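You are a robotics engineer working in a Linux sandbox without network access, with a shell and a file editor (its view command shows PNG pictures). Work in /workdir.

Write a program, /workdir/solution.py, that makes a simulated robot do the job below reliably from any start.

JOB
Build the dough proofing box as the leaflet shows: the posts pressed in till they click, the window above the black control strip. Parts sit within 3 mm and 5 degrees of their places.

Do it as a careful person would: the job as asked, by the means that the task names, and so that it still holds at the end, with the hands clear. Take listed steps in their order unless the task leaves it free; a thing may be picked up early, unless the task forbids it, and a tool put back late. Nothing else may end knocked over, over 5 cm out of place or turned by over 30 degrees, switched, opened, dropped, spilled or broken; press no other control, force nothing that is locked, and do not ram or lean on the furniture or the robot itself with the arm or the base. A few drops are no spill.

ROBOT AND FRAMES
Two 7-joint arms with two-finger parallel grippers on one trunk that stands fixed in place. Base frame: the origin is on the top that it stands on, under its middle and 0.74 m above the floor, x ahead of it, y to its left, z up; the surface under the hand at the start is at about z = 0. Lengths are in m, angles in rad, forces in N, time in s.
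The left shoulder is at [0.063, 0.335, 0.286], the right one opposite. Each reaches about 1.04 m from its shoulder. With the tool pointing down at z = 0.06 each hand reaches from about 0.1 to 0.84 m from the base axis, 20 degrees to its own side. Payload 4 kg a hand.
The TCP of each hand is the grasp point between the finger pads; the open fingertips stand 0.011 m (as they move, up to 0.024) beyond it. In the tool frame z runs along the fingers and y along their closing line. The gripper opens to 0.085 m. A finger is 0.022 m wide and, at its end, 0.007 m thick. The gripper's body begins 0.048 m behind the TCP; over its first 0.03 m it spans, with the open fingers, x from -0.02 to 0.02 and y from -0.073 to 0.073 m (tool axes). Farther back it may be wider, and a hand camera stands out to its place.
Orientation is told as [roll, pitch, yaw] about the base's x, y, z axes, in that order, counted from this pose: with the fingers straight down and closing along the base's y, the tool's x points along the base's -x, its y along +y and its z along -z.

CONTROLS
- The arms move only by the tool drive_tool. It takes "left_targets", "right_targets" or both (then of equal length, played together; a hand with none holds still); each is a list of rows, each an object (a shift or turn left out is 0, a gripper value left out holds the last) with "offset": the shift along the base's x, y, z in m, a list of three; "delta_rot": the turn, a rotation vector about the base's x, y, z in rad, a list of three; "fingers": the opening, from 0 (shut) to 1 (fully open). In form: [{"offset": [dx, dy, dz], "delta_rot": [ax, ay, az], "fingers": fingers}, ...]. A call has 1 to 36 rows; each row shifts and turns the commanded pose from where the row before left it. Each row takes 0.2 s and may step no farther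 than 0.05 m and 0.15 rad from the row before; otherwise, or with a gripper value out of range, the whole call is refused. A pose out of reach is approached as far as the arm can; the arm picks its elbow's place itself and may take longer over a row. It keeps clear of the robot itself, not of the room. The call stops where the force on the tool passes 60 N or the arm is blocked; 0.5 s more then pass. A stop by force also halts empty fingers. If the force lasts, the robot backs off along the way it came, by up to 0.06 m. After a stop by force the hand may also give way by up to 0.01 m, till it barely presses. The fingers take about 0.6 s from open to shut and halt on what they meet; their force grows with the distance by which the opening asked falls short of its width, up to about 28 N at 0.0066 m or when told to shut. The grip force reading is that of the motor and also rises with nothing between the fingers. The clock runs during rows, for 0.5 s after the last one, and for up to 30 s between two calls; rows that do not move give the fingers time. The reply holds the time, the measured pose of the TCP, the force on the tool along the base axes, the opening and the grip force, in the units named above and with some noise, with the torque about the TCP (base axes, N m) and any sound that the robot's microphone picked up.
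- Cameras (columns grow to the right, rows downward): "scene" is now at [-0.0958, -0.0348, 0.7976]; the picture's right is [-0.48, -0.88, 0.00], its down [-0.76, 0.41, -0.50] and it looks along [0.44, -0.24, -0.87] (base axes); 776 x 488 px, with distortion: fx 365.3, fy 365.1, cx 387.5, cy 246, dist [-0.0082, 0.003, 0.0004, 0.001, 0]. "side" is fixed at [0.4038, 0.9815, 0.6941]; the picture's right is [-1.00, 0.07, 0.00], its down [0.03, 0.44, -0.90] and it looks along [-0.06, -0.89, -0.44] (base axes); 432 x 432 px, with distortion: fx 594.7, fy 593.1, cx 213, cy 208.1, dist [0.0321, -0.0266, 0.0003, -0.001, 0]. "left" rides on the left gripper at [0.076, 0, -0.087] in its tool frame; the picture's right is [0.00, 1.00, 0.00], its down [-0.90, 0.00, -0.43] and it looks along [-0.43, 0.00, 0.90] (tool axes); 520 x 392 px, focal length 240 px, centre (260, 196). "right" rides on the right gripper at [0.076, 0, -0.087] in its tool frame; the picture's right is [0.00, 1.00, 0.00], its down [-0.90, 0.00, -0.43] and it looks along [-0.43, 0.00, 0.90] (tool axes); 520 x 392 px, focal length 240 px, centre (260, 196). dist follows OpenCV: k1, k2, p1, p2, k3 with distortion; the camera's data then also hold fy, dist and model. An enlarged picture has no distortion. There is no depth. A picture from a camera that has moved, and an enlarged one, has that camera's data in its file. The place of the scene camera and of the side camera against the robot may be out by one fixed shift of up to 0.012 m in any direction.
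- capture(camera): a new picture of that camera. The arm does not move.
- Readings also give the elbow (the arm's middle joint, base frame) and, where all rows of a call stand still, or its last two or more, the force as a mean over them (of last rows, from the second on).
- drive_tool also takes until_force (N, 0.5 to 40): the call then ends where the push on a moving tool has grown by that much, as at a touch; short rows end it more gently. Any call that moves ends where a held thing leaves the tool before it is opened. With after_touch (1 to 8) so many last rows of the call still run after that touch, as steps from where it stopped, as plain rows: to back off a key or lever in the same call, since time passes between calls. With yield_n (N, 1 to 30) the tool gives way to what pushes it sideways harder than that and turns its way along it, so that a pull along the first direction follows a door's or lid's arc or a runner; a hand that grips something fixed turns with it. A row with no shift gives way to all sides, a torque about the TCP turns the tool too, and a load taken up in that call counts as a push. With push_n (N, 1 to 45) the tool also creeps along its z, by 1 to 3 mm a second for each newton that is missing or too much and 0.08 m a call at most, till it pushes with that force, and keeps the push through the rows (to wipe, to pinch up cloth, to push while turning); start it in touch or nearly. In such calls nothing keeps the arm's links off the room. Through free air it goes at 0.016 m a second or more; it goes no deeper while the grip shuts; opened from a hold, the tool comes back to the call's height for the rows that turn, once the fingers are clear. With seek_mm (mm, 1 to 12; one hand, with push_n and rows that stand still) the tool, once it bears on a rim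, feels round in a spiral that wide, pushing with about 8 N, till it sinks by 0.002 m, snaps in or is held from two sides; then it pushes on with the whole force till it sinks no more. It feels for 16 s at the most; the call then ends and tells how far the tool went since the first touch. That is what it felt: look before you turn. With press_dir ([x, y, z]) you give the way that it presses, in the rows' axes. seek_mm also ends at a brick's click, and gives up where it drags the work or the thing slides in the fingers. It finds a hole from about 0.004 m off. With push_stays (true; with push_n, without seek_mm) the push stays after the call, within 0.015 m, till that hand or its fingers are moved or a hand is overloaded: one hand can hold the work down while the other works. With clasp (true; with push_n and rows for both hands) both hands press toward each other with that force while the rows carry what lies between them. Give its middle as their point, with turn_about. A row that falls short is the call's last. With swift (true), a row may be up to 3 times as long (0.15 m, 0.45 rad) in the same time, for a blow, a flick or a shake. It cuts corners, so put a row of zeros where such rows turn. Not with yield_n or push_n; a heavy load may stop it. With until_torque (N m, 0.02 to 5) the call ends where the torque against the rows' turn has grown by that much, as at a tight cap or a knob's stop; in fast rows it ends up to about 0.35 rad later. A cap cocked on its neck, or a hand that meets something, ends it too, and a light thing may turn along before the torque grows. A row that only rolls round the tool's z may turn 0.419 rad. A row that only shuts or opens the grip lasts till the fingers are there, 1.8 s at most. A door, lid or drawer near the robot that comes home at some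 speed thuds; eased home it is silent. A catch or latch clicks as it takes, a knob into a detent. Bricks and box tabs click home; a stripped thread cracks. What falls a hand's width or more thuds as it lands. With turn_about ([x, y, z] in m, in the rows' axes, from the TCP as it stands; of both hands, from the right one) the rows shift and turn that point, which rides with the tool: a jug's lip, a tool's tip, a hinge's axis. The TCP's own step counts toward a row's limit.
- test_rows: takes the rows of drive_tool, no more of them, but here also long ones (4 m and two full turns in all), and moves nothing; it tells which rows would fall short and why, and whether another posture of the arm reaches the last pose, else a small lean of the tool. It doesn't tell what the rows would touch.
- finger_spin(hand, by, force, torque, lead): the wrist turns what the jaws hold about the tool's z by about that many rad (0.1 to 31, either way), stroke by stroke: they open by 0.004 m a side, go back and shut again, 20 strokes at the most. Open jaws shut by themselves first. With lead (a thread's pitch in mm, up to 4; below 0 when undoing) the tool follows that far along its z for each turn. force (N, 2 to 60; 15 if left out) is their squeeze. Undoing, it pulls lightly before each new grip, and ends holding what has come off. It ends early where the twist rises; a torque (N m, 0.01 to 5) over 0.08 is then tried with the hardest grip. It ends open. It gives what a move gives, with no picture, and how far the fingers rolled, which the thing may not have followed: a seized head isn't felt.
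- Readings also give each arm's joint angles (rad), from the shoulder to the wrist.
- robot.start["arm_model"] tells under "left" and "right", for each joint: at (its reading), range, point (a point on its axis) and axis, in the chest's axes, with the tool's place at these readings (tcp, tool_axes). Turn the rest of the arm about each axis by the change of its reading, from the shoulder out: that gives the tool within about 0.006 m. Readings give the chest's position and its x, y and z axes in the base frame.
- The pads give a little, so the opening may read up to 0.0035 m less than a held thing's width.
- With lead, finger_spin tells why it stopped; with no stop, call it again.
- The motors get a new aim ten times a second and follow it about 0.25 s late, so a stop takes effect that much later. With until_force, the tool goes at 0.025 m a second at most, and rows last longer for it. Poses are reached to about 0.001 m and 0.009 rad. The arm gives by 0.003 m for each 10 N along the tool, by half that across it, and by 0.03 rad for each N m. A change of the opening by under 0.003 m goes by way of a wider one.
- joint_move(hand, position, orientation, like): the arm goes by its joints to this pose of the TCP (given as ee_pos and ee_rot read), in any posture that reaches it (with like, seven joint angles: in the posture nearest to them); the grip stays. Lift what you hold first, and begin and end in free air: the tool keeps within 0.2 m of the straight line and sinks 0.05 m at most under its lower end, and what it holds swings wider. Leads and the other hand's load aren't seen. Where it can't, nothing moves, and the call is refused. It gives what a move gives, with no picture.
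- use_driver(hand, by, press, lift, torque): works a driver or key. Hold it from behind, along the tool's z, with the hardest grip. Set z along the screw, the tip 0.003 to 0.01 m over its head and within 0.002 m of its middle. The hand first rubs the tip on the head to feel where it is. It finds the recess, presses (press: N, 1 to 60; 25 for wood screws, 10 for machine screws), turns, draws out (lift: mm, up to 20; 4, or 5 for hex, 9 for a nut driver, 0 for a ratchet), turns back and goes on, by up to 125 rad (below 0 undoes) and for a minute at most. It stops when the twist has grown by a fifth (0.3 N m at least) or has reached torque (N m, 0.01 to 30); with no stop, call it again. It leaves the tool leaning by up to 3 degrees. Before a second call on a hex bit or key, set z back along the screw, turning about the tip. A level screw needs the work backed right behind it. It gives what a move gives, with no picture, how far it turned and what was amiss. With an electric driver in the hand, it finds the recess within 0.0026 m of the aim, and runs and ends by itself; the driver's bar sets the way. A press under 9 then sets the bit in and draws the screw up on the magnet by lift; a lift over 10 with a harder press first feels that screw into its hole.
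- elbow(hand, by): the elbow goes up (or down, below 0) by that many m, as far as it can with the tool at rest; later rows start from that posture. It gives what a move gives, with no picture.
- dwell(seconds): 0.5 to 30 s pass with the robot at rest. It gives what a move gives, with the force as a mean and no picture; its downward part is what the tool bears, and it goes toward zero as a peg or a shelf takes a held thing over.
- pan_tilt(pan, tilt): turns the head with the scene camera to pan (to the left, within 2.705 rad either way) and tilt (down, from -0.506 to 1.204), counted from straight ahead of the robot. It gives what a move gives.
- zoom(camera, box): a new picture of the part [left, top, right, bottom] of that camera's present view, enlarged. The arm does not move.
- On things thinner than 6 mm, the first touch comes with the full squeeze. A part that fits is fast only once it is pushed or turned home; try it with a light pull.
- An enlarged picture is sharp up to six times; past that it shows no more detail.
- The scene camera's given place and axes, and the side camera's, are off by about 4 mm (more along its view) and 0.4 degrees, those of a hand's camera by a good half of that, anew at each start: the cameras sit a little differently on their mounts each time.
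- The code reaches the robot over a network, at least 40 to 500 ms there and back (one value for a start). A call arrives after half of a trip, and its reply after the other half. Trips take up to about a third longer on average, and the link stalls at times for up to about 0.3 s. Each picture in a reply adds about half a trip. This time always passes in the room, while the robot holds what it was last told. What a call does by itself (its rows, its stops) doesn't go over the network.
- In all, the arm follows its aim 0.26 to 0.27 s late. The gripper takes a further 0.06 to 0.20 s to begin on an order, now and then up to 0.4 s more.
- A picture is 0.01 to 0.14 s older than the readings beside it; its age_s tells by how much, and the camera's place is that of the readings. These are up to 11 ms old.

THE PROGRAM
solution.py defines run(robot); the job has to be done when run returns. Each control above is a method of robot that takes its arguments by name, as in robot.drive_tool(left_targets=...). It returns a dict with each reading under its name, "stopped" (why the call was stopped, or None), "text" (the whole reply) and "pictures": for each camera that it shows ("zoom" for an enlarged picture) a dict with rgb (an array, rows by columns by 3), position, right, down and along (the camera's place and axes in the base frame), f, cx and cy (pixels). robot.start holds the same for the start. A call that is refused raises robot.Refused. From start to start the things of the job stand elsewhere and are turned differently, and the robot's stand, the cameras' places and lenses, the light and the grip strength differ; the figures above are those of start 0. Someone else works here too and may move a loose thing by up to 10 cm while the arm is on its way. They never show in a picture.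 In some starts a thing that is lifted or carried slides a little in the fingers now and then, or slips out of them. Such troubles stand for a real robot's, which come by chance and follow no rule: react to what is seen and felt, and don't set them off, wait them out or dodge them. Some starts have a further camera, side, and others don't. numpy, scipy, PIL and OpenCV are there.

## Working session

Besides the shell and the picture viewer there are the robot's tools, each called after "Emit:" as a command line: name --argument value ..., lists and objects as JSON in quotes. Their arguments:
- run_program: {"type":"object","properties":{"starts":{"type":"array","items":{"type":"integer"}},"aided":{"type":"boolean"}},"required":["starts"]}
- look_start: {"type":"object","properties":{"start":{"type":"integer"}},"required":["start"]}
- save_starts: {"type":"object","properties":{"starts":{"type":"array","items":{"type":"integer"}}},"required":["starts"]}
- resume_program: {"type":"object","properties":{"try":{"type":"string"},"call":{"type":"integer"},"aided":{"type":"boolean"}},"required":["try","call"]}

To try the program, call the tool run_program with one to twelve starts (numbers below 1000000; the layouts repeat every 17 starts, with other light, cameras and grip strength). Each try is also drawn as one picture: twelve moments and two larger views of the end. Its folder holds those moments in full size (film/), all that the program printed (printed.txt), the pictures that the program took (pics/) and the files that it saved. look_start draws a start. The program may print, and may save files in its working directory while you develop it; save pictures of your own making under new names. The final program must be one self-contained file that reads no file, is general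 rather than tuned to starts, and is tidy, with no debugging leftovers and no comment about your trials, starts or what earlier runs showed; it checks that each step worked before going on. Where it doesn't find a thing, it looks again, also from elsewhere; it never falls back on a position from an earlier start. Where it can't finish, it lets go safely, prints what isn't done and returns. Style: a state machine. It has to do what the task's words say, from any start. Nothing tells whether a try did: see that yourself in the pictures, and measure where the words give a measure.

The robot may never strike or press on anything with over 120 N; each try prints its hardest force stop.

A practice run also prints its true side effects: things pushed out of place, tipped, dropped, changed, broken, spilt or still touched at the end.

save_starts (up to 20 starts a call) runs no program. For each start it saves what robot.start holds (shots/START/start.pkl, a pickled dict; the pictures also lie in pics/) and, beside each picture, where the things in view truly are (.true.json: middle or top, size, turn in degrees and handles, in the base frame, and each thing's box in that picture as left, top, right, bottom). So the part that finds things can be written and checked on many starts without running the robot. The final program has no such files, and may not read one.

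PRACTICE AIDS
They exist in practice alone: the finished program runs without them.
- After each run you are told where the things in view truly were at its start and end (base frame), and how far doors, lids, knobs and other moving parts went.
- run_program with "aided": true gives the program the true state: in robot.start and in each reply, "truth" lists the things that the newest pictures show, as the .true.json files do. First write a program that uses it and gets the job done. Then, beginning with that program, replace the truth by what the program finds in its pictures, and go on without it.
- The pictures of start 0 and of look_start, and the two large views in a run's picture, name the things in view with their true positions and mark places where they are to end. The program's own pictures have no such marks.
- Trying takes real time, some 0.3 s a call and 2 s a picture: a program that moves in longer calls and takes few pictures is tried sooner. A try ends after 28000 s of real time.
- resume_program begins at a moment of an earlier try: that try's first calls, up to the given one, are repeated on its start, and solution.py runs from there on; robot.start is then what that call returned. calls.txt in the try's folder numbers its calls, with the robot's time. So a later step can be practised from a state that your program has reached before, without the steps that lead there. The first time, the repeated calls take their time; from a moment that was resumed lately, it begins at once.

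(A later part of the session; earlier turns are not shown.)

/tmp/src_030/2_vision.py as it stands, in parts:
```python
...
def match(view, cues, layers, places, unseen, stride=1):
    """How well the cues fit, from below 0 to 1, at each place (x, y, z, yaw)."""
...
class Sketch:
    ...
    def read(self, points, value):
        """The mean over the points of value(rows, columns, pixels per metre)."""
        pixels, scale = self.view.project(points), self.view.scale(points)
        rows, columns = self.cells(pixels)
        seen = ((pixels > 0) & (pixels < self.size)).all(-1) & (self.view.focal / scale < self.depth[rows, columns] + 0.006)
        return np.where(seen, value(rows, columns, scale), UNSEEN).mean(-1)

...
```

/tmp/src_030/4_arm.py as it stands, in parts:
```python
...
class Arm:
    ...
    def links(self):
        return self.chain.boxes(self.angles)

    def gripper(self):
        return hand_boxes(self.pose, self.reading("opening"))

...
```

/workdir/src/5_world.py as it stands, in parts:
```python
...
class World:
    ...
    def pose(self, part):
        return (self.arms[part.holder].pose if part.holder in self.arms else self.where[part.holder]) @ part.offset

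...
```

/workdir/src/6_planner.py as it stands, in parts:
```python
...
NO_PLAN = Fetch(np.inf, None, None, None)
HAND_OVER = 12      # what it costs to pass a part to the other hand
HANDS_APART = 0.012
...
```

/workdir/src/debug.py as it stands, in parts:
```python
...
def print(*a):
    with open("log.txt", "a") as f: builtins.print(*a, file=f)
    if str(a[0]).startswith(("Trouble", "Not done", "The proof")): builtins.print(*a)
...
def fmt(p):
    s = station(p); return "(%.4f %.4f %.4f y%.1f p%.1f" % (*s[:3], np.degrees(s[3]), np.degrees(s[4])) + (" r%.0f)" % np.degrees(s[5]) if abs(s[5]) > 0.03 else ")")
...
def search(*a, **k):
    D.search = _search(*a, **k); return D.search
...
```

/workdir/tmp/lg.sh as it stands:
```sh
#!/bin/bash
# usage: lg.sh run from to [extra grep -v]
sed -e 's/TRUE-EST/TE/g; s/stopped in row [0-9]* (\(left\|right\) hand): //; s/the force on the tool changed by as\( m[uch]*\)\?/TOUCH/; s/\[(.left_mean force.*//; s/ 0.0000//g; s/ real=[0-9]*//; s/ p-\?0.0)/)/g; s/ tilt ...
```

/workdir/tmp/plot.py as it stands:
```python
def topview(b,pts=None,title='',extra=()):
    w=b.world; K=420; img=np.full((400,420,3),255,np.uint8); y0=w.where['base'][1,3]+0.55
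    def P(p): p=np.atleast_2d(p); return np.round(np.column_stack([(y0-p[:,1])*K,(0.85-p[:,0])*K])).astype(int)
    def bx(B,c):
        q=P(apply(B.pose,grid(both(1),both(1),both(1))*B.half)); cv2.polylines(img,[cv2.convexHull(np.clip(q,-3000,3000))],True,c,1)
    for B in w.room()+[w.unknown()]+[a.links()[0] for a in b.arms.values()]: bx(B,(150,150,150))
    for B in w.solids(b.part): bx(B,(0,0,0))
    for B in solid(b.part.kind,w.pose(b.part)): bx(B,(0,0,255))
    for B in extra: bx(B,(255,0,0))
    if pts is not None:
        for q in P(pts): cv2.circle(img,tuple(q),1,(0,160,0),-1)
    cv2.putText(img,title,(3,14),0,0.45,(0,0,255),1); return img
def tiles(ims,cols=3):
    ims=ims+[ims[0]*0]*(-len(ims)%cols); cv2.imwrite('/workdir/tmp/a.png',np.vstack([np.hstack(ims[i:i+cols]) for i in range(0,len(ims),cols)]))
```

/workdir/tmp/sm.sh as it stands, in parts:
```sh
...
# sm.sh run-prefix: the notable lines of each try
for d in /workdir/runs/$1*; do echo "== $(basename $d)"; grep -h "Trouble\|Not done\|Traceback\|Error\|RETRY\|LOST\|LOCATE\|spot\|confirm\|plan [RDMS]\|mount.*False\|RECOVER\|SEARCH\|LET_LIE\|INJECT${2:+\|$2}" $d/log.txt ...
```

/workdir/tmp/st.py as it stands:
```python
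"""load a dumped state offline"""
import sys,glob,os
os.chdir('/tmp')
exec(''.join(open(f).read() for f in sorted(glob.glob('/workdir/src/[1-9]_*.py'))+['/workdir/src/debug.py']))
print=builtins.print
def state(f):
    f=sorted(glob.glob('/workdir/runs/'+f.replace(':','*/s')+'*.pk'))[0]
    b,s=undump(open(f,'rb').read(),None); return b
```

Emit:
run_program --starts '[68,69,72,74,78,80,82,83]' --aided true

```text
start 68: the program ran to its end; ended at 3983 s after 2234 calls; force stops 0; side effects: proof window was dropped, not set down; proof side0 was dropped, not set down; proof back was dropped, not set down; proof side1 was dropped, not set down; picture: runs/032_start68/film.png
truly, at the start (base frame, m): proofer base middle [0.264, -0.252, 0.02], turned 158.0 degrees; water pan middle [0.336, -0.731, 0.008], turned -141.0 degrees; slatted rack middle [0.499, -0.672, 0.015], turned 120.0 degrees; proofer lid middle [0.206, -0.543, 0.019], turned 170.0 degrees; clear window panel middle [0.209, 0.02, 0.065], turned -108.0 degrees; short side panel middle [0.249, 0.006, 0.065], turned -108.0 degrees; short side panel middle [0.289, -0.007, 0.065], turned -108.0 degrees; long back panel middle [0.329, -0.02, 0.065], turned -108.0 degrees; corner post middle [0.461, 0.189, 0.076], turned -103.0 degrees; corner post middle [0.448, 0.135, 0.076], turned -103.0 degrees; corner post middle [0.436, 0.081, 0.076], turned -103.0 degrees; corner post middle [0.423, 0.028, 0.076], turned -103.0 degrees; leaflet middle [0.607, -0.253, 0.133], turned -95.0 degrees; post stand middle [0.442, 0.108, 0.013], turned -103.0 degrees; panel stand middle [0.269, 0.0, 0.015], turned -108.0 degrees; crank knob middle [0.469, 0.25, 0.021], turned 90.0 degrees
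truly, at the end (base frame, m): proofer base middle [0.268, -0.252, 0.02], turned 156.0 degrees; water pan middle [0.268, -0.253, 0.042], turned 156.0 degrees; slatted rack middle [0.269, -0.254, 0.049], turned 156.0 degrees; proofer lid middle [0.202, -0.529, 0.019], turned 175.0 degrees; clear window panel middle [0.517, -0.657, 0.002], turned -28.0 degrees; short side panel middle [0.355, -0.292, 0.091], turned -114.0 degrees; short side panel middle [0.182, -0.213, 0.091], turned -114.0 degrees; long back panel middle [0.239, -0.316, 0.091], turned 156.0 degrees; corner post middle [0.153, -0.278, 0.082], turned 66.0 degrees; corner post middle [0.21, -0.15, 0.082], turned -114.0 degrees; corner post middle [0.384, -0.227, 0.082], turned 156.0 degrees; corner post middle [0.327, -0.355, 0.082], turned 156.0 degrees; mill foot middle [0.349, 0.68, 0.075], turned -90.0 degrees; grind spacer middle [0.269, 0.505, 0.005], turned -90.0 degrees; cone burr middle [0.269, 0.43, 0.012], turned -90.0 degrees; bearing bush middle [0.359, 0.485, 0.016], turned -90.0 degrees
Trouble: the back panel has left the fingers
Trouble: the side panel 1 has left the fingers
Trouble: the side panel 1 won't go in
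Trouble: the right arm has no clear way
Trouble: the side panel 1 won't go in
Trouble: the side panel 1 won't go in
Trouble: the side panel 1 won't go in
Trouble: the side panel 1 won't go in
Trouble: the left arm has no clear way
Trouble: the side panel 2 has left the fingers
Trouble: the window has left the fingers
Trouble: the window won't go in
Trouble: the window has left the fingers
Trouble: the window won't go in
Trouble: the right arm has no clear way
Trouble: the window won't go in
Trouble: the right arm has no clear way
Trouble: the window won't go in
Trouble: the window won't go in
Trouble: the window won't go in
Trouble: the window won't go in
Trouble: the window won't go in
Trouble: the window won't go in
Trouble: the window has left the fingers
Trouble: too many tries with the window
Not done: window, lid

start 69: the program ran to its end; ended at 1316 s after 602 calls; force stops 0; side effects: none; picture: runs/032_start69/film.png
truly, at the start (base frame, m): proofer base middle [0.314, -0.047, 0.02], turned 127.0 degrees; water pan middle [0.313, -0.541, 0.008], turned -102.0 degrees; slatted rack middle [0.553, -0.348, 0.015], turned -136.0 degrees; proofer lid middle [0.27, -0.321, 0.019], turned 7.0 degrees; clear window panel middle [0.205, 0.246, 0.065], turned -90.0 degrees; short side panel middle [0.247, 0.246, 0.065], turned -90.0 degrees; short side panel middle [0.289, 0.246, 0.065], turned -90.0 degrees; long back panel middle [0.331, 0.245, 0.065], turned -90.0 degrees; corner post middle [0.428, 0.32, 0.076], turned -75.0 degrees; corner post middle [0.442, 0.267, 0.076], turned -75.0 degrees; corner post middle [0.456, 0.213, 0.076], turned -75.0 degrees; corner post middle [0.471, 0.16, 0.076], turned -75.0 degrees; leaflet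 middle [0.644, -0.007, 0.133], turned -92.0 degrees; post stand middle [0.449, 0.24, 0.013], turned -75.0 degrees; panel stand middle [0.268, 0.246, 0.015], turned -90.0 degrees; crank knob middle [0.469, 0.45, 0.021], turned 90.0 degrees
truly, at the end (base frame, m): proofer base middle [0.314, -0.047, 0.02], turned 127.0 degrees; water pan middle [0.313, -0.047, 0.042], turned -53.0 degrees; slatted rack middle [0.315, -0.046, 0.049], turned -53.0 degrees; proofer lid middle [0.27, -0.321, 0.019], turned 7.0 degrees; clear window panel middle [0.204, 0.246, 0.065], turned -90.0 degrees; short side panel middle [0.246, 0.245, 0.065], turned -90.0 degrees; short side panel middle [0.311, -0.474, 0.008], turned -105.0 degrees; long back panel middle [0.258, -0.09, 0.091], turned 127.0 degrees; corner post middle [0.201, -0.013, 0.082], turned -53.0 degrees; corner post middle [0.315, -0.165, 0.082], turned -53.0 degrees; corner post middle [0.313, 0.071, 0.082], turned -53.0 degrees; corner post middle [0.427, -0.081, 0.082], turned -143.0 degrees; leaflet middle [0.642, -0.007, 0.133], turned -91.0 degrees
Trouble: the pan has left the fingers
Trouble: the back panel has left the fingers
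Trouble: the side panel 1 has left the fingers
Trouble: the side panel 1 won't go in
Trouble: the side panel 1 has left the fingers
Trouble: the left arm has no clear way
Trouble: the left arm has no clear way
Trouble: the left arm has no clear way
Trouble: the left arm has no clear way
Trouble: the left arm has no clear way
Trouble: the left arm has no clear way
Trouble: the left arm has no clear way
Trouble: the left arm has no clear way
Trouble: the left arm has no clear way
Trouble: too many tries with the side panel 1
Trouble: the left arm has no clear way
Not done: side panel 1, side panel 2, window, lid

start 72: the program ran to its end; ended at 1132 s after 584 calls; force stops 0; side effects: proof side0 was dropped, not set down; proof back was dropped, not set down; proof window was dropped, not set down; proof side1 was dropped, not set down; picture: runs/032_start72/film.png
truly, at the start (base frame, m): proofer base middle [0.278, -0.353, 0.02], turned -113.0 degrees; water pan middle [0.314, -0.913, 0.008], turned -104.0 degrees; slatted rack middle [0.373, -0.648, 0.015], turned -157.0 degrees; proofer lid middle [0.09, -0.632, 0.019], turned -18.0 degrees; clear window panel middle [0.11, -0.113, 0.065], turned -82.0 degrees; short side panel middle [0.152, -0.107, 0.065], turned -82.0 degrees; short side panel middle [0.193, -0.102, 0.065], turned -82.0 degrees; long back panel middle [0.235, -0.096, 0.065], turned -82.0 degrees; corner post middle [0.341, 0.036, 0.076], turned -81.0 degrees; corner post middle [0.349, -0.018, 0.076], turned -81.0 degrees; corner post middle [0.358, -0.073, 0.076], turned -81.0 degrees; corner post middle [0.366, -0.127, 0.076], turned -81.0 degrees; post stand middle [0.354, -0.046, 0.013], turned -81.0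 degrees; crank knob middle [0.419, 0.1, 0.021], turned 90.0 degrees; spindle middle [0.429, 0.195, 0.085], turned -90.0 degrees; spindle cap middle [0.319, 0.12, 0.009], turned 90.0 degrees
truly, at the end (base frame, m): proofer base middle [0.277, -0.353, 0.02], turned -115.0 degrees; water pan middle [0.277, -0.354, 0.042], turned -115.0 degrees; slatted rack middle [0.276, -0.353, 0.049], turned -115.0 degrees; proofer lid middle [0.276, -0.354, 0.16], turned 66.0 degrees; clear window panel middle [0.213, -0.325, 0.091], turned 65.0 degrees; short side panel middle [0.236, -0.439, 0.091], turned 156.0 degrees; short side panel middle [0.316, -0.267, 0.091], turned 155.0 degrees; long back panel middle [0.34, -0.381, 0.091], turned -115.0 degrees; corner post middle [0.173, -0.41, 0.082], turned -24.0 degrees; corner post middle [0.253, -0.238, 0.082], turned -115.0 degrees; corner post middle [0.38, -0.296, 0.082], turned 155.0 degrees; corner post middle [0.301, -0.469, 0.082], turned 156.0 degrees; mill foot middle [0.299, 0.53, 0.075], turned -90.0 degrees
Trouble: the post 4 has left the fingers
Trouble: the back panel has left the fingers
Trouble: the side panel 1 has left the fingers
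Trouble: the side panel 2 has left the fingers
Trouble: the window has left the fingers
Trouble: the right arm has no clear way
Trouble: the lid has left the fingers
The proofing box is built.

start 74: the program ran to its end; ended at 1776 s after 862 calls; force stops 0; side effects: proof window was dropped, not set down; proof side1 was dropped, not set down; proof back was dropped, not set down; picture: runs/032_start74/film.png
truly, at the start (base frame, m): proofer base middle [0.233, 0.0, 0.02], turned 180.0 degrees; water pan middle [0.271, -0.477, 0.008], turned -63.0 degrees; slatted rack middle [0.441, -0.385, 0.015], turned 85.0 degrees; proofer lid middle [0.253, -0.29, 0.019], turned -92.0 degrees; clear window panel middle [0.199, 0.279, 0.065], turned -51.0 degrees; short side panel middle [0.232, 0.305, 0.065], turned -51.0 degrees; short side panel middle [0.265, 0.331, 0.065], turned -51.0 degrees; long back panel middle [0.298, 0.358, 0.065], turned -51.0 degrees; corner post middle [0.431, 0.37, 0.076], turned -92.0 degrees; corner post middle [0.429, 0.315, 0.076], turned -92.0 degrees; corner post middle [0.427, 0.261, 0.076], turned -92.0 degrees; corner post middle [0.424, 0.206, 0.076], turned -92.0 degrees; post stand middle [0.428, 0.288, 0.013], turned -92.0 degrees; crank knob middle [0.419, 0.5, 0.021], turned 90.0 degrees; spindle middle [0.429, 0.595, 0.085], turned -90.0 degrees; leaflet middle [0.593, -0.045, 0.133], turned -90.0 degrees
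truly, at the end (base frame, m): proofer base middle [0.231, 0.0, 0.02], turned -180.0 degrees; water pan middle [0.231, 0.001, 0.042], turned 0.0 degrees; slatted rack middle [0.231, -0.001, 0.049], turned -180.0 degrees; proofer lid middle [0.233, 0.0, 0.16], turned 0.0 degrees; clear window panel middle [0.231, 0.07, 0.091], turned 0.0 degrees; short side panel middle [0.136, -0.001, 0.091], turned -90.0 degrees; short side panel middle [0.326, -0.001, 0.091], turned 90.0 degrees; long back panel middle [0.233, -0.07, 0.091], turned 0.0 degrees; corner post middle [0.137, -0.07, 0.082], turned -180.0 degrees; corner post middle [0.136, 0.07, 0.082], turned -180.0 degrees; corner post middle [0.327, -0.07, 0.082], turned -90.0 degrees; corner post middle [0.326, 0.07, 0.082], turned -90.0 degrees; cone burr middle [0.219, 0.68, 0.012], turned -90.0 degrees; ring burr middle [0.229, 0.59, 0.01], turned -90.0 degrees; grind spacer middle [0.219, 0.755, 0.005], turned -90.0 degrees; feed worm middle [0.229, 0.51, 0.016], turned -90.0 degrees
Trouble: the left arm has no clear way
Trouble: the back panel has left the fingers
Trouble: the side panel 1 has left the fingers
Trouble: the side panel 1 won't go in
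Trouble: the side panel 1 has left the fingers
Trouble: the left arm has no clear way
Trouble: the side panel 2 has left the fingers
Trouble: the window has left the fingers
Trouble: the left arm has no clear way
Trouble: the left arm has no clear way
The proofing box is built.

start 78: the program ran to its end; ended at 463 s after 238 calls; force stops 0; side effects: none; picture: runs/032_start78/film.png
truly, at the start (base frame, m): proofer base middle [0.341, -0.348, 0.02], turned 16.0 degrees; water pan middle [0.336, -0.829, 0.008], turned 162.0 degrees; slatted rack middle [0.567, -0.703, 0.015], turned -1.0 degrees; proofer lid middle [0.162, -0.643, 0.019], turned 158.0 degrees; clear window panel middle [0.179, -0.062, 0.065], turned -103.0 degrees; short side panel middle [0.219, -0.071, 0.065], turned -103.0 degrees; short side panel middle [0.26, -0.081, 0.065], turned -103.0 degrees; long back panel middle [0.301, -0.09, 0.065], turned -103.0 degrees; corner post middle [0.412, 0.029, 0.076], turned -74.0 degrees; corner post middle [0.427, -0.024, 0.076], turned -74.0 degrees; corner post middle [0.442, -0.077, 0.076], turned -74.0 degrees; corner post middle [0.457, -0.13, 0.076], turned -74.0 degrees; leaflet middle [0.612, -0.216, 0.133], turned -89.0 degrees; post stand middle [0.434, -0.051, 0.013], turned -74.0 degrees; crank knob middle [0.469, 0.15, 0.021], turned 90.0 degrees; spindle middle [0.479, 0.245, 0.085], turned -90.0 degrees
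truly, at the end (base frame, m): proofer base middle [0.341, -0.348, 0.02], turned 15.0 degrees; water pan middle [0.341, -0.349, 0.042], turned -165.0 degrees; slatted rack middle [0.341, -0.348, 0.049], turned 16.0 degrees; proofer lid middle [0.162, -0.643, 0.019], turned 158.0 degrees; clear window panel middle [0.178, -0.061, 0.065], turned -103.0 degrees; short side panel middle [0.219, -0.071, 0.065], turned -103.0 degrees; short side panel middle [0.26, -0.08, 0.065], turned -103.0 degrees; long back panel middle [0.347, -0.201, 0.022], turned -151.0 degrees; corner post middle [0.23, -0.306, 0.082], turned -75.0 degrees; corner post middle [0.268, -0.441, 0.082], turned -165.0 degrees; corner post middle [0.451, -0.39, 0.082], turned -165.0 degrees; corner post middle [0.413, -0.255, 0.082], turned -164.0 degrees; mill foot middle [0.349, 0.58, 0.075], turned -90.0 degrees; flour pan middle [0.304, 0.795, 0.013], turned -90.0 degrees
Trouble: the back panel has left the fingers
Trouble: no arm can take the back panel to its seat
Not done: back panel, side panel 1, side panel 2, window, lid

start 80: the program ran to its end; ended at 1528 s after 702 calls; force stops 1, the hardest at 64 N; side effects: proof window was dropped, not set down; proof side0 was dropped, not set down; proof side1 was dropped, not set down; picture: runs/032_start80/film.png
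truly, at the start (base frame, m): proofer base middle [0.231, -0.518, 0.02], turned 142.0 degrees; water pan middle [0.312, -1.044, 0.008], turned -88.0 degrees; slatted rack middle [0.557, -0.856, 0.015], turned -78.0 degrees; proofer lid middle [0.24, -0.823, 0.019], turned -161.0 degrees; clear window panel middle [0.21, -0.216, 0.065], turned -107.0 degrees; short side panel middle [0.25, -0.228, 0.065], turned -107.0 degrees; short side panel middle [0.29, -0.241, 0.065], turned -107.0 degrees; long back panel middle [0.331, -0.253, 0.065], turned -107.0 degrees; corner post middle [0.461, -0.198, 0.076], turned -89.0 degrees; corner post middle [0.461, -0.253, 0.076], turned -89.0 degrees; corner post middle [0.462, -0.308, 0.076], turned -89.0 degrees; corner post middle [0.463, -0.363, 0.076], turned -89.0 degrees; spindle middle [0.479, 0.045, 0.085], turned -90.0 degrees; crank knob middle [0.469, -0.05, 0.021], turned 90.0 degrees; leaflet middle [0.632, -0.531, 0.133], turned -94.0 degrees; spindle stand middle [0.479, 0.045, 0.013], turned 90.0 degrees
truly, at the end (base frame, m): proofer base middle [0.212, -0.575, 0.02], turned 114.0 degrees; water pan middle [0.213, -0.575, 0.042], turned 114.0 degrees; slatted rack middle [0.212, -0.576, 0.049], turned 114.0 degrees; proofer lid middle [0.24, -0.823, 0.019], turned -161.0 degrees; clear window panel middle [0.483, -0.996, 0.057], turned 0.0 degrees; short side panel middle [0.173, -0.489, 0.091], turned 24.0 degrees; short side panel middle [0.251, -0.661, 0.091], turned 24.0 degrees; long back panel middle [0.148, -0.603, 0.091], turned -66.0 degrees; corner post middle [0.238, -0.46, 0.082], turned -66.0 degrees; corner post middle [0.11, -0.516, 0.082], turned 114.0 degrees; corner post middle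 [0.187, -0.69, 0.082], turned 114.0 degrees; corner post middle [0.315, -0.634, 0.082], turned -66.0 degrees
Trouble: the back panel has left the fingers
Trouble: the side panel 1 has left the fingers
Trouble: the side panel 2 has left the fingers
Trouble: the window has left the fingers
Trouble: the window won't go in
Trouble: the right arm didn't arrive (stopped in row 15 (right hand): the force on the tool passed its limit at 64 N (the readings are from after the stop); the commanded pose is now the measured one)
Trouble: too many tries with the window
Not done: window, lid

start 82: the program ran to its end; ended at 962 s after 410 calls; force stops 0; side effects: none; picture: runs/032_start82/film.png
truly, at the start (base frame, m): proofer base middle [0.235, 0.097, 0.02], turned 123.0 degrees; water pan middle [0.349, -0.356, 0.008], turned -12.0 degrees; slatted rack middle [0.457, -0.229, 0.015], turned 9.0 degrees; proofer lid middle [0.117, -0.166, 0.019], turned 174.0 degrees; clear window panel middle [0.209, 0.404, 0.065], turned -80.0 degrees; short side panel middle [0.25, 0.411, 0.065], turned -80.0 degrees; short side panel middle [0.291, 0.418, 0.065], turned -80.0 degrees; long back panel middle [0.333, 0.426, 0.065], turned -80.0 degrees; corner post middle [0.443, 0.52, 0.076], turned -100.0 degrees; corner post middle [0.433, 0.466, 0.076], turned -100.0 degrees; corner post middle [0.424, 0.412, 0.076], turned -100.0 degrees; corner post middle [0.414, 0.358, 0.076], turned -100.0 degrees; leaflet middle [0.57, 0.077, 0.133], turned -99.0 degrees; post stand middle [0.428, 0.439, 0.013], turned -100.0 degrees; crank knob middle [0.419, 0.6, 0.021], turned 90.0 degrees; spindle middle [0.429, 0.695, 0.085], turned -90.0 degrees
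truly, at the end (base frame, m): proofer base middle [0.234, 0.097, 0.02], turned 123.0 degrees; water pan middle [0.234, 0.096, 0.042], turned 123.0 degrees; slatted rack middle [0.235, 0.097, 0.049], turned 123.0 degrees; proofer lid middle [0.117, -0.166, 0.019], turned 174.0 degrees; clear window panel middle [0.205, 0.406, 0.065], turned -79.0 degrees; short side panel middle [0.246, 0.414, 0.065], turned -79.0 degrees; short side panel middle [0.288, 0.422, 0.065], turned -79.0 degrees; long back panel middle [0.396, 0.239, 0.002], turned -178.0 degrees; corner post middle [0.124, 0.139, 0.082], turned 123.0 degrees; corner post middle [0.242, 0.214, 0.082], turned 123.0 degrees; corner post middle [0.345, 0.055, 0.082], turned 123.0 degrees; corner post middle [0.227, -0.021, 0.082], turned 123.0 degrees; feed worm middle [0.229, 0.61, 0.016], turned -90.0 degrees; ring burr middle [0.229, 0.69, 0.01], turned -90.0 degrees; cone burr middle [0.219, 0.78, 0.012], turned -90.0 degrees; thumb nut middle [0.319, 0.69, 0.009], turned 90.0 degrees
Trouble: the back panel has left the fingers
Trouble: no arm can take the back panel to its seat
Not done: back panel, side panel 1, side panel 2, window, lid

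start 83: the program ran to its end; ended at 3695 s after 1967 calls; force stops 0; side effects: proof back was dropped, not set down; proof window was dropped, not set down; proof side1 was dropped, not set down; picture: runs/032_start83/film.png
truly, at the start (base frame, m): proofer base middle [0.347, -0.11, 0.02], turned -72.0 degrees; water pan middle [0.322, -0.561, 0.008], turned 47.0 degrees; slatted rack middle [0.584, -0.502, 0.015], turned 5.0 degrees; proofer lid middle [0.26, -0.392, 0.019], turned -4.0 degrees; clear window panel middle [0.269, 0.129, 0.065], turned -59.0 degrees; short side panel middle [0.304, 0.151, 0.065], turned -59.0 degrees; short side panel middle [0.34, 0.173, 0.065], turned -59.0 degrees; long back panel middle [0.376, 0.194, 0.065], turned -59.0 degrees; corner post middle [0.496, 0.251, 0.076], turned -97.0 degrees; corner post middle [0.49, 0.196, 0.076], turned -97.0 degrees; corner post middle [0.483, 0.142, 0.076], turned -97.0 degrees; corner post middle [0.477, 0.087, 0.076], turned -97.0 degrees; leaflet middle [0.638, -0.18, 0.133], turned -87.0 degrees; post stand middle [0.486, 0.169, 0.013], turned -97.0 degrees; panel stand middle [0.322, 0.162, 0.015], turned -59.0 degrees; crank knob middle [0.469, 0.35, 0.021], turned 90.0 degrees
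truly, at the end (base frame, m): proofer base middle [0.314, -0.128, 0.02], turned -83.0 degrees; water pan middle [0.314, -0.128, 0.042], turned 97.0 degrees; slatted rack middle [0.314, -0.129, 0.049], turned 97.0 degrees; proofer lid middle [0.26, -0.392, 0.019], turned -4.0 degrees; clear window panel middle [0.105, 0.159, 0.002], turned -81.0 degrees; short side panel middle [0.013, -0.214, 0.002], turned -172.0 degrees; short side panel middle [0.302, -0.034, 0.091], turned 7.0 degrees; long back panel middle [0.27, -0.215, 0.091], turned 4.0 degrees; corner post middle [0.372, -0.026, 0.082], turned -83.0 degrees; corner post middle [0.233, -0.042, 0.082], turned -83.0 degrees; corner post middle [0.255, -0.231, 0.082], turned -173.0 degrees; corner post middle [0.394, -0.215, 0.082], turned -174.0 degrees; panel stand middle [0.322, 0.162, 0.015], turned -59.0 degrees; feed worm middle [0.279, 0.36, 0.016], turned -90.0 degrees; ring burr middle [0.279, 0.44, 0.01], turned -90.0 degrees; spindle cap middle [0.369, 0.37, 0.009], turned 90.0 degrees
Trouble: the back panel has left the fingers
Trouble: the side panel 1 has left the fingers
Trouble: the side panel 2 has left the fingers
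Trouble: the right arm didn't arrive (None)
Trouble: the right arm didn't arrive (None)
Trouble: the right arm didn't arrive (None)
Trouble: the right arm didn't arrive (None)
Trouble: the right arm didn't arrive (None)
Trouble: the right arm didn't arrive (None)
Trouble: the base isn't where it was
Trouble: the window has left the fingers
Trouble: the left arm has no clear way
Trouble: the left arm has no clear way
Trouble: the left arm has no clear way
Trouble: the left arm has no clear way
Trouble: the left arm has no clear way
Trouble: the left arm has no clear way
Trouble: the left arm has no clear way
Trouble: the left arm has no clear way
Trouble: the left arm has no clear way
Trouble: the left arm has no clear way
Trouble: the left arm has no clear way
Trouble: too many tries with the window
Trouble: the left arm has no clear way
Not done: window, lid
```

```bash
cd /workdir; cat > tmp/sm2.sh <<'E'
#!/bin/bash
# sm2.sh run-prefix: one compact story per try
for d in /workdir/runs/$1*; do echo "== $(basename $d)"; python3 - $d/log.txt <<'P'
import sys,re
out=[];astray=False
for l in open(sys.argv[1]):
    l=l.strip(); m=re.match(r'#(\d+) t=\d+ real=\d+ (\w+) (.*)',l)
    if m:
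        n,s,p=m.groups()
        if s=='LOST': out.append('\n LOST %s#%s'%(p,n)); astray=True
        elif s in('RETRY',): out.append('r')
        elif s in('RECOVER','SET_DOWN','HAND_OVER','LET_LIE','LET_GO','TIP_UP','CATCH','SEARCH','LOCATE','GIVE_UP'): out.append(s[:7].lower()+n)
    elif l.startswith('INJECT'): out.append('inj')
    elif 'confirm' in l:
        m=re.search(r'confirm (\w)\w+ (\S+) \((\S+) (\S+) (\S+).*tilt (\d+) +(?:TRUE-EST\((\S+) (\S+) (\S+))?',l); g=m.groups()
        out.append('[%s %.2f %.2f %.3f%s]'%(g[0],*map(float,g[2:5]),' e%.0f'%sum(float(x)**2 for x in g[6:9])**.5 if g[6] else ''))
    elif l.startswith('plan') and astray:
        w=l.split(); out.append('%s-%s%.0f'%(w[1][:4],w[2][0],float(w[4])))
    elif l.startswith('placed') and astray: out.append('PLACED'); astray=False
    elif l.startswith('Trouble') and 'left the f' not in l: out.append('{%s}'%' '.join(l.split()[2:7]))
    elif l.startswith(('Not done','Traceback')): out.append('\n '+l)
s=' '.join(out); s=re.sub(r'(?: r)+(?= )',lambda m:' r%d'%(len(m.group())//2),s); print(s[:1500])
P
done
E
bash tmp/sm2.sh 032
```

```text
== 032_start68
inj 
 LOST back panel#204 locate205 [T 0.45 -0.13 0.019 e1] Scoo-r21 Meet-l6 hand_ov244 r2 PLACED inj 
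 LOST side panel 1#312 locate313 [T 0.26 -0.07 0.052 e1] Scoo-r8 r6 {side panel 1 won't go} recover445 set_dow448 {right arm has no clear} recover449 r1 PLACED locate487 [T 0.30 -0.13 0.027 e0] locate521 [T 0.30 -0.13 0.027 e0] r6 {side panel 1 won't go} recover647 set_dow650 r6 {side panel 1 won't go} recover747 set_dow750 r6 {side panel 1 won't go} recover843 set_dow846 r6 {side panel 1 won't go} recover947 set_dow950 r3 locate1017 [T 0.44 -0.37 0.001 e1] tip_up1062 catch1070 hand_ov1076 {left arm has no clear} recover1076 hand_ov1079 r2 inj 
 LOST side panel 2#1155 locate1156 [T 0.27 -0.22 0.066 e1] Scoo-l11 PLACED inj 
 LOST window#1230 locate1231 [T 0.34 -0.14 0.036 e1] Scoo-r10 r6 {window won't go in} recover1357 set_dow1360 
 LOST window#1362 locate1363 [T 0.27 -0.58 0.026 e1] Scoo-r14 r6 {window won't go in} recover1495 set_dow1499 {right arm has no clear} recover1500 r6 {window won't go in} recover1595 set_dow1598 {right arm has no clear} recover1599 r6 {window won't go in} recover1695 set_dow1699 r6 {window won't go in} recover1792 set_dow1795 r6 {window won't go in} recover1894 set_dow1898 r6 {window won't go in} recover1994 set_dow1997 r6 {window won't go in} recover2094 set_dow2098 r6 {window won't go in} recover2196 set_dow2199 
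 LOST window#2201 locate2202 [T 0.52 -0.66 0.001 e1] {many tries with the window} give_up2233 
 Not done: window, lid
== 032_start69

 LOST pan#52 locate53 [T 0.41 -0.42 0.014 e2] Fetc-r0 PLACED inj 
 LOST back panel#243 locate244 [T 0.37 0.22 0.022 e0] Scoo-r23 Meet-l4 hand_ov284 PLACED inj 
 LOST side panel 1#333 locate334 [F 0.37 -0.11 0.086 e6] [F 0.58 0.06 0.053 e269] [T 0.37 -0.12 0.091 e11] Fetc-r0 r6 {side panel 1 won't go} recover493 set_dow497 
 LOST side panel 1#500 locate501 [T 0.66 -0.34 0.002 e0] Drag-r36 locate537 [T 0.49 -0.29 0.001 e1] Rais-r26 tip_up581 catch589 Meet-l5 hand_ov595 {left arm has no clear} recover595 {left arm has no clear} recover596 {left arm has no clear} recover596 {left arm has no clear} recover596 {left arm has no clear} recover596 {left arm has no clear} recover596 {left arm has no clear} recover596 {left arm has no clear} recover596 {left arm has no clear} recover596 {many tries with the side} give_up596 set_dow596 let_go596 {left arm has no clear} 
 Not done: side panel 1, side panel 2, window, lid
== 032_start72

 LOST post 4#185 locate186 [T 0.40 -0.18 0.009 e1] Fetc-r16 PLACED inj 
 LOST back panel#249 locate250 [T 0.34 -0.38 0.082 e10] Fetc-r0 inj 
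 LOST side panel 1#295 locate296 [T 0.30 -0.17 0.032 e0] Scoo-r11 PLACED inj 
 LOST side panel 2#367 locate368 [T 0.22 -0.19 0.060 e0] Fetc-r5 PLACED inj 
 LOST window#442 locate443 [T 0.17 -0.23 0.018 e1] Scoo-r17 {right arm has no clear} recover483 r1 PLACED 
 LOST lid#528 locate529 [T 0.09 -0.63 0.019 e1] Fetc-r1 PLACED
== 032_start74
{left arm has no clear} recover40 inj 
 LOST back panel#210 locate211 [T 0.39 0.10 0.020 e1] Scoo-l11 locate244 [T 0.39 0.10 0.020 e1] Scoo-r15 locate279 [T 0.39 0.10 0.020 e1] Scoo-l15 PLACED inj 
 LOST side panel 1#351 locate352 [T 0.39 0.14 0.018 e2] Scoo-l15 r6 {side panel 1 won't go} recover478 set_dow481 
 LOST side panel 1#487 locate488 [T 0.10 0.19 0.002 e1] Rais-r22 tip_up534 catch542 Meet-l5 hand_ov548 {left arm has no clear} recover548 Meet-l6 hand_ov553 PLACED inj 
 LOST side panel 2#605 locate606 [F 0.12 0.02 0.159 e33] [F 0.24 -0.03 0.079 e91] [F 0.23 0.03 0.059 e110] [T 0.14 0.00 0.170 e1] Fetc-r5 PLACED inj 
 LOST window#738 locate739 [T 0.23 0.13 0.022 e2] Scoo-l23 Meet-r4 hand_ov780 {left arm has no clear} recover780 Meet-r4 hand_ov783 {left arm has no clear} recover784 Meet-r5 hand_ov787 r1 PLACED
== 032_start78
inj 
 LOST back panel#205 locate206 [T 0.35 -0.20 0.021 e1] {arm can take the back} give_up236 
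 Not done: back panel, side panel 1, side panel 2, window, lid
== 032_start80
inj 
 LOST back panel#206 locate207 [T 0.33 -0.40 0.021 e1] Scoo-r10 PLACED inj 
 LOST side panel 1#279 locate280 [T 0.29 -0.24 0.065 e0] Fetc-r2 PLACED inj 
 LOST side panel 2#352 locate353 [T 0.27 -0.37 0.031 e1] Scoo-r14 PLACED inj 
 LOST window#427 locate428 [T 0.21 -0.31 0.034 e1] Scoo-r8 r6 {window won't go in} recover558 set_dow561 {right arm didn't arrive (stopped} recover562 Meet-l41 hand_ov565 Meet-r41 hand_ov577 Meet-l41 hand_ov591 Meet-r41 hand_ov603 Meet-l41 hand_ov617 Meet-r41 hand_ov629 Meet-l41 hand_ov643 Meet-r41 hand_ov655 Meet-l41 hand_ov669 Meet-r41 hand_ov681 Meet-l41 hand_ov695 {many tries with the window} give_up695 set_dow695 let_go698 
 Not done: window, lid
== 032_start82
inj 
 LOST back panel#213 locate214 [T 0.37 0.26 0.002 e2] Rais-r10 let_lie256 locate258 [T 0.37 0.29 0.002 e1] Drag-r83 locate295 [T 0.39 0.25 0.002 e1] Drag-l21 locate331 [T 0.39 0.22 0.002 e1] Rais-r12 tip_up372 let_lie375 locate377 [T 0.39 0.24 0.002 e1] {arm can take the back} give_up408 
 Not done: back panel, side panel 1, side panel 2, window, lid
== 032_start83
inj 
 LOST back panel#204 locate205 [T 0.38 0.19 0.065 e1] Fetc-l0 PLACED inj 
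 LOST side panel 1#271 locate272 [T 0.33 0.07 0.063 e1] Fetc-l1 PLACED inj 
 LOST side panel 2#341 locate342 [F 0.53 -0.16 0.067 e259] [F 0.53 -0.10 0.056 e232] [F 0.53 -0.19 0.067 e274] [F 0.57 -0.03 0.061 e252] [F 0.57 -0.25 0.057 e339] [F 0.55 -0.17 0.067 e276] {right arm didn't arrive (None)} recover485 locate487 [F 0.53 -0.15 0.079 e252] [F 0.53 -0.11 0.075 e228] [F 0.53 -0.18 0.074 e271] [F 0.62 -0.12 0.138 e321] [T 0.57 -0.12 0.054 e270] Drag-l48 locate598 [F 0.60 -0.14 0.144 e332] [F 0.62 -0.02 0.136 e321] [F 0.60 -0.08 0.147 e308] [T 0.57 -0.12 0.054 e289] Drag-r86 locate697 [F 0.61 -0.04 0.142 e321] [F 0.59 -0.06 0.146 e298] [F 0.58 -0.03 0.070 e280] [F 0.57 -0.12 0.054 e291] [F 0.55 -0.16 0.067 e288] [F 0.57 -0.25 0.055 e361] [F 0.57 -0.03 0.062 e270] {right arm didn't arrive (None)} recover884 locate888 [F 0.57 -0.03 0.061 e273] [F 0.62 -0.03 0.140 e327] [F 0.57 -0.03 0.060 e273] [F 0.57 -0.12 0.055 e289] [F 0.55 -0.17 0.067 e292] [F 0.57 -0.03 0.061 e270] {right arm didn't arrive (None)} recover1059 locate1063 [F 0.57 -0.03 0.061 e273] [F 0.62 -0.03 0.137 e321] [T 0.57 -0.12 0.054 e291] Drag-l43 locate1144 [F 0.57 -0.30 0.057 e381] [F 0.32 -0.24 0.087 e202] [F 0.32 -0.23 0.065 e204] [F 0.57 -0.03 0.061 e269] [F 0.56 -0.05 0.058 e260] [F 0.34 -0.13 0.104 e104] [F 0.59 -0.34 0.060 e415] {right arm didn't arrive (None)} recover1332 locate1336 [F 0.57 -0.12 0.055 e279] [F 0.58 -0.25 0.054 
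```

```bash
cd /workdir; for a in "68 343 362" "68 1261 1280" "74 382 400" "80 458 476"; do set -- $a; echo "-- $1"; bash tmp/lg.sh 032_start$1 $2 $3 "measure\|find\|ALIGN\|CARRY\|LIFT\|seat" | head -8 | cut -c1-150; done; echo; bash tmp/lg.sh 032_start80 556 566 "measure\|find" | cut -c1-200;  echo; bash tmp/lg.sh 032_start82 243 258 "measure\|find"; bash tmp/lg.sh 032_start82 361 377 "measure\|find"
```

```text
-- 68
 #345 confirm True 0.93/547 (0.2590 -0.0731 0.0521 y75.9 p-6.5 r139) tilt 139 TE(-1.2 -0.5 -0.4 y-4.9 tilt41) 
 plan Scoop right cost 7.77 reach(-0.0300 0.0073 0.0092 y-0.0 p-0.0 r-148) grip(0.0300 0.1105 y180.0) 
#345 t=648 SCOOP side panel 1
 #348 r (0.2239 -0.0928 0.0934 y71.0 p-1.6 r-9) F [0.0, -0.6, -1.0] T [-0.04, -0.02, 0.02] op 0.0317 
 #352 r (0.2257 -0.0961 0.0966 y70.4 p-2.6 r-11) F [1.6, -3.3, 11.8] T [-0.15, -0.85, -0.2] op 0.0163 
 #357 hold 0.00 nominal TE(-3.0 -0.4 5.4 y0.1 tilt4) fit TE(-2.5 -0.4 9.7 y0.1 tilt4) p-0.7
 #359 r (0.3394 -0.3143 0.2699 y67.9 p-0.9) F [0.2, -0.2, -1.1] T [-0.05, 0.03, 0.0] op 0.004 
-- 68
 #1264 confirm True 0.65/654 (0.3369 -0.1374 0.0357 y-109.0 p-32.0 r90) tilt 95 TE(0.8 1.1 -0.6 y-22.0 tilt85) 
 plan Scoop right cost 10.18 reach(0.0150 0.0105 0.1094 y180.0 p0.0 r46) grip(0.0150 0.1185 y180.0) 
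#1264 t=2298 SCOOP window
 #1266 r (0.2870 -0.1132 0.0458 y58.6 p22.2 r-48) F [0.4, -0.1, 0.1] T [0.0, 0.01, -0.03] op 0.0315 
 #1270 r (0.2892 -0.1104 0.0485 y59.5 p22.9 r-49) F [1.5, 4.0, 5.4] T [-0.8, -0.26, 0.25] op 0.0198 
 #1275 hold 0.00 nominal TE(4.5 0.2 -1.3 y-0.3 tilt176) fit TE(3.8 0.2 1.4 y-0.3 tilt176) p0.1
 #1277 r (0.2838 -0.1838 0.2761 y-24.2 p0.2) F [0.0, 0.3, -0.5] T [0.0, 0.02, -0.01] op 0.0039 
-- 74
 #382 confirm True 0.85/713 (0.3897 0.1427 0.0184 y97.8 p-18.7 r-93) tilt 95 TE(-1.1 0.3 -1.0 y12.2 tilt86) 
 plan Scoop left cost 15.34 reach(0.0000 -0.0105 0.0051 y45.4 p-41.4 r124) grip(0.0000 0.1185 y180.0 p20.1) 
#382 t=750 SCOOP side panel 1
 #385 l (0.4391 0.1570 0.0337 y121.6 p4.5 r39) F [-0.6, 0.6, -0.2] T [0.01, 0.01, -0.01] op 0.0317 
 #389 l (0.4390 0.1565 0.0379 y121.5 p4.8 r40) F [-0.9, 1.1, 8.7] T [-0.21, 0.51, 0.01] op 0.0213 
 #395 hold 0.00 nominal TE(9.5 0.0 2.4 y-0.4 tilt9) fit TE(9.9 0.0 6.3 y-0.4 tilt9) p0.3
 #397 l (0.3269 0.0008 0.2771 y-90.5 p20.2) F [0.1, 1.2, -0.5] T [-0.01, -0.01, -0.03] op 0.004 
-- 80
 #459 confirm True 0.70/569 (0.2107 -0.3138 0.0335 y32.0 p0.4 r-93) tilt 93 TE(0.1 -0.5 -0.3 y-0.0 tilt88) 
 plan Scoop right cost 8.14 reach(0.0000 -0.0093 0.0071 y99.0 p-114.2 r103) grip(0.0000 0.1105 y180.0 p20.1) 
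#459 t=1005 SCOOP window
 #462 r (0.2348 -0.3551 0.0471 y45.3 p9.5 r71) F [0.7, -0.2, 0.1] T [0.02, -0.01, -0.01] op 0.0317 
 #466 r (0.2371 -0.3556 0.0483 y46.8 p7.9 r73) F [2.0, 0.1, 8.0] T [0.83, 0.33, 0.06] op 0.0089 
 #471 hold 0.00 nominal TE(-4.3 -0.1 1.0 y0.2 tilt8) fit TE(-4.6 -0.1 1.7 y0.2 tilt8) p0.2
 #473 r (0.2758 -0.4637 0.2657 y-38.7 p20.1) F [-0.1, -0.4, -1.5] T [0.03, -0.01, 0.02] op 0.0038 

#558 t=1182 RECOVER window
#561 t=1185 SET_DOWN window
 #562 r (0.1662 -0.5752 0.1850 y-86.8 p16.2 r3) F [4.8, 1.1, 0.8] T [-0.55, -0.06, 0.8] op 0.0055 the force on the tool passed its limit 
#562 t=1193 RECOVER window
#565 t=1197 CARRY window
 plan Meeting left cost 40.65 reach(0.0810 0.0573 y0.0 p90.0) grip(0.0810 0.0573 y0.0 p90.0) giver_pose(0.5804 -0.0491 0.3251 y-56.9 p31.1 r66) 
#565 t=1197 HAND_OVER window

 #244 confirm True 0.84/846 (0.3672 0.2604 0.0018 y-175.9 p0.1 r-90) tilt 90 TE(-1.7 -0.2 0.5 y-0.1 tilt90) 
 plan Raising right cost 10.19 backstop (0.3614 0.3412 0.0227 y4.1 p-0.0 r-37) hinge (0.3631 0.3175 y-175.9) (0.1145, np.float64(3.141592653589793)) 
#244 t=570 BACK_UP back panel
 #246 l (0.3637 0.3405 0.0278 y4.3 p0.1 r-37) F [-0.3, 1.3, -0.6] T [-0.06, 0.0, 0.04] op 0.0 TOUCH 
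 #252 r (0.3718 0.1900 0.0239 y4.3) F [0.0, -0.5, 0.4] T [-0.04, 0.0, 0.03] op 0.0001 TOUCH 
 #256 r (0.3689 0.2306 0.0245 y4.2) F [1.1, -2.4, -0.5] T [-0.04, -0.03, -0.02] op 0.0001 
#256 t=604 LET_LIE back panel
#258 t=609 LOCATE back panel
 #361 confirm True 0.82/830 (0.3949 0.2224 0.0018 y-178.2 p-0.2 r-90) tilt 90 TE(-1.1 -0.2 0.4 y0.2 tilt90) 
 plan Raising right cost 12.49 backstop (0.3922 0.3034 0.0227 y1.9 p-0.0 r-37) hinge (0.3930 0.2796 y-178.1) (0.1145, np.float64(3.141592653589793)) 
#361 t=845 BACK_UP back panel
 #363 l (0.3927 0.3057 0.0227 y2.1 p-0.2 r-37) F [-0.7, 0.5, 0.4] T [0.02, 0.01, 0.01] op 0.0 TOUCH 
 #369 r (0.3976 0.1506 0.0239 y1.9) F [0.0, 0.1, 0.4] T [-0.01, 0.04, -0.05] op 0.0001 TOUCH 
 #372 r (0.3970 0.1745 0.0241 y1.8) F [0.3, 0.4, -0.4] T [0.01, 0.04, 0.0] op 0.0001 TOUCH 
#372 t=876 TIP_UP back panel
 #373 r (0.3971 0.1761 0.0320 y2.1 p0.1) F [-0.5, -4.7, -0.2] T [-0.1, 0.0, 0.01] op 0.0001 [('right_still pressing with', 4)]
 #374 r (0.3954 0.1879 0.0518 y2.1 p-0.3) F [-1.2, -0.4, 0.0] T [0.02, 0.0, -0.01] op 0.0001 [('right_still pressing with', 4)]
 #375 r (0.3953 0.2075 0.0686 y2.1 p0.2) F [-0.6, 0.1, 0.4] T [0.01, 0.02, -0.01] op 0.0001 [('right_still pressing with', 4)]
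#375 t=883 LET_LIE back panel
#377 t=888 LOCATE back panel
```

```bash
cd /workdir; ls runs/032_start83/v3[4-5]*locate* | head -5; cat > /tmp/t2.py <<'E'
exec(open('/workdir/tmp/st.py').read()); exec(open('/workdir/tmp/plot.py').read())
ims=[]
for f in sys.argv[1:]:
    b=state(f); p=b.part
    ims.append(topview(b,None,f,[x for a in b.arms.values() for x in a.links()[1:]+a.gripper()[-2:]] if p.holder in b.arms else []))
    print(f,p.holder,fmt(b.world.pose(p)@p.kind.centre),[fmt(a.pose) for a in b.arms.values()],[np.round(a.angles,1) for a in b.arms.values()] if p.holder in b.arms else '')
tiles(ims)
E
python3 /tmp/t2.py 032_start78:236 032_start82:408 032_start69:595 032_start74:780 032_start72:483 032_start74:040; grep -h "#35[0-9] spot" runs/032_start83/log.txt | cut -c1-300
```

```text
runs/032_start83/v347_sidepanel2_locate_right.pkl
runs/032_start83/v351_sidepanel2_locate_right.pkl
runs/032_start83/v354_sidepanel2_locate_right.pkl
runs/032_start83/v357_sidepanel2_locate_right.pkl
032_start78:236 back panel (0.3465 -0.2022 0.0214 y-153.9 p-4.8 r-75) ['(0.1509 0.6560 0.3599 y74.3 p-0.0)', '(0.4216 -0.1771 0.2645 y90.3 p0.2)'] 
032_start82:408 back panel (0.3946 0.2393 0.0020 y-177.8 p-0.0 r-90) ['(0.4750 0.2107 0.2653 y45.2 p-0.1)', '(0.3978 -0.3486 0.3619 y-3.1 p-0.1)'] 
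032_start69:595 right (0.4357 -0.3013 0.0951 y-62.4 p-84.0 r-32) ['(0.3830 -0.3083 0.0324 y-83.6 p0.2 r46)', '(0.4560 -0.2988 0.1482 y-83.5 p0.1 r-21)'] [array([ 1.2,  1.3, -0.6,  0.8,  1.4,  1.4, -0.5]), array([ 0.1,  0.6,  0. ,  1.6, -0. ,  1.3, -1.5])]
032_start74:780 left (0.2178 0.1419 0.1085 y-34.5 p-73.9 r-79) ['(0.2869 0.1436 0.1790 y90.7 p20.2 r45)', '(0.3866 -0.4301 0.3585 y-17.2 p0.1)'] [array([ 0.5,  0.7,  0.4,  1.8, -0.6,  1.6, -1.3]), array([-0.2,  0.1,  0.2,  1.6, -0. ,  1.5,  0. ])]
032_start72:483 right (0.1933 -0.2021 0.0512 y-125.6 p10.3 r66) ['(0.1509 0.6582 0.3604 y74.2 p-0.1)', '(0.1491 -0.1638 0.0774 y68.0 p-20.1 r-69)'] [array([-1.3,  0.1, -0. ,  1.6,  0. ,  1.5,  0. ]), array([-0. , -1.6, -2. ,  2.3, -0.5,  0.8, -0.4])]
032_start74:040 pan (0.2785 -0.4790 0.0080 y-65.4 p-0.0) ['(0.1516 0.6563 0.3604 y74.3 p0.1)', '(0.3831 -0.4316 0.3614 y-17.3 p-0.1)'] 
```

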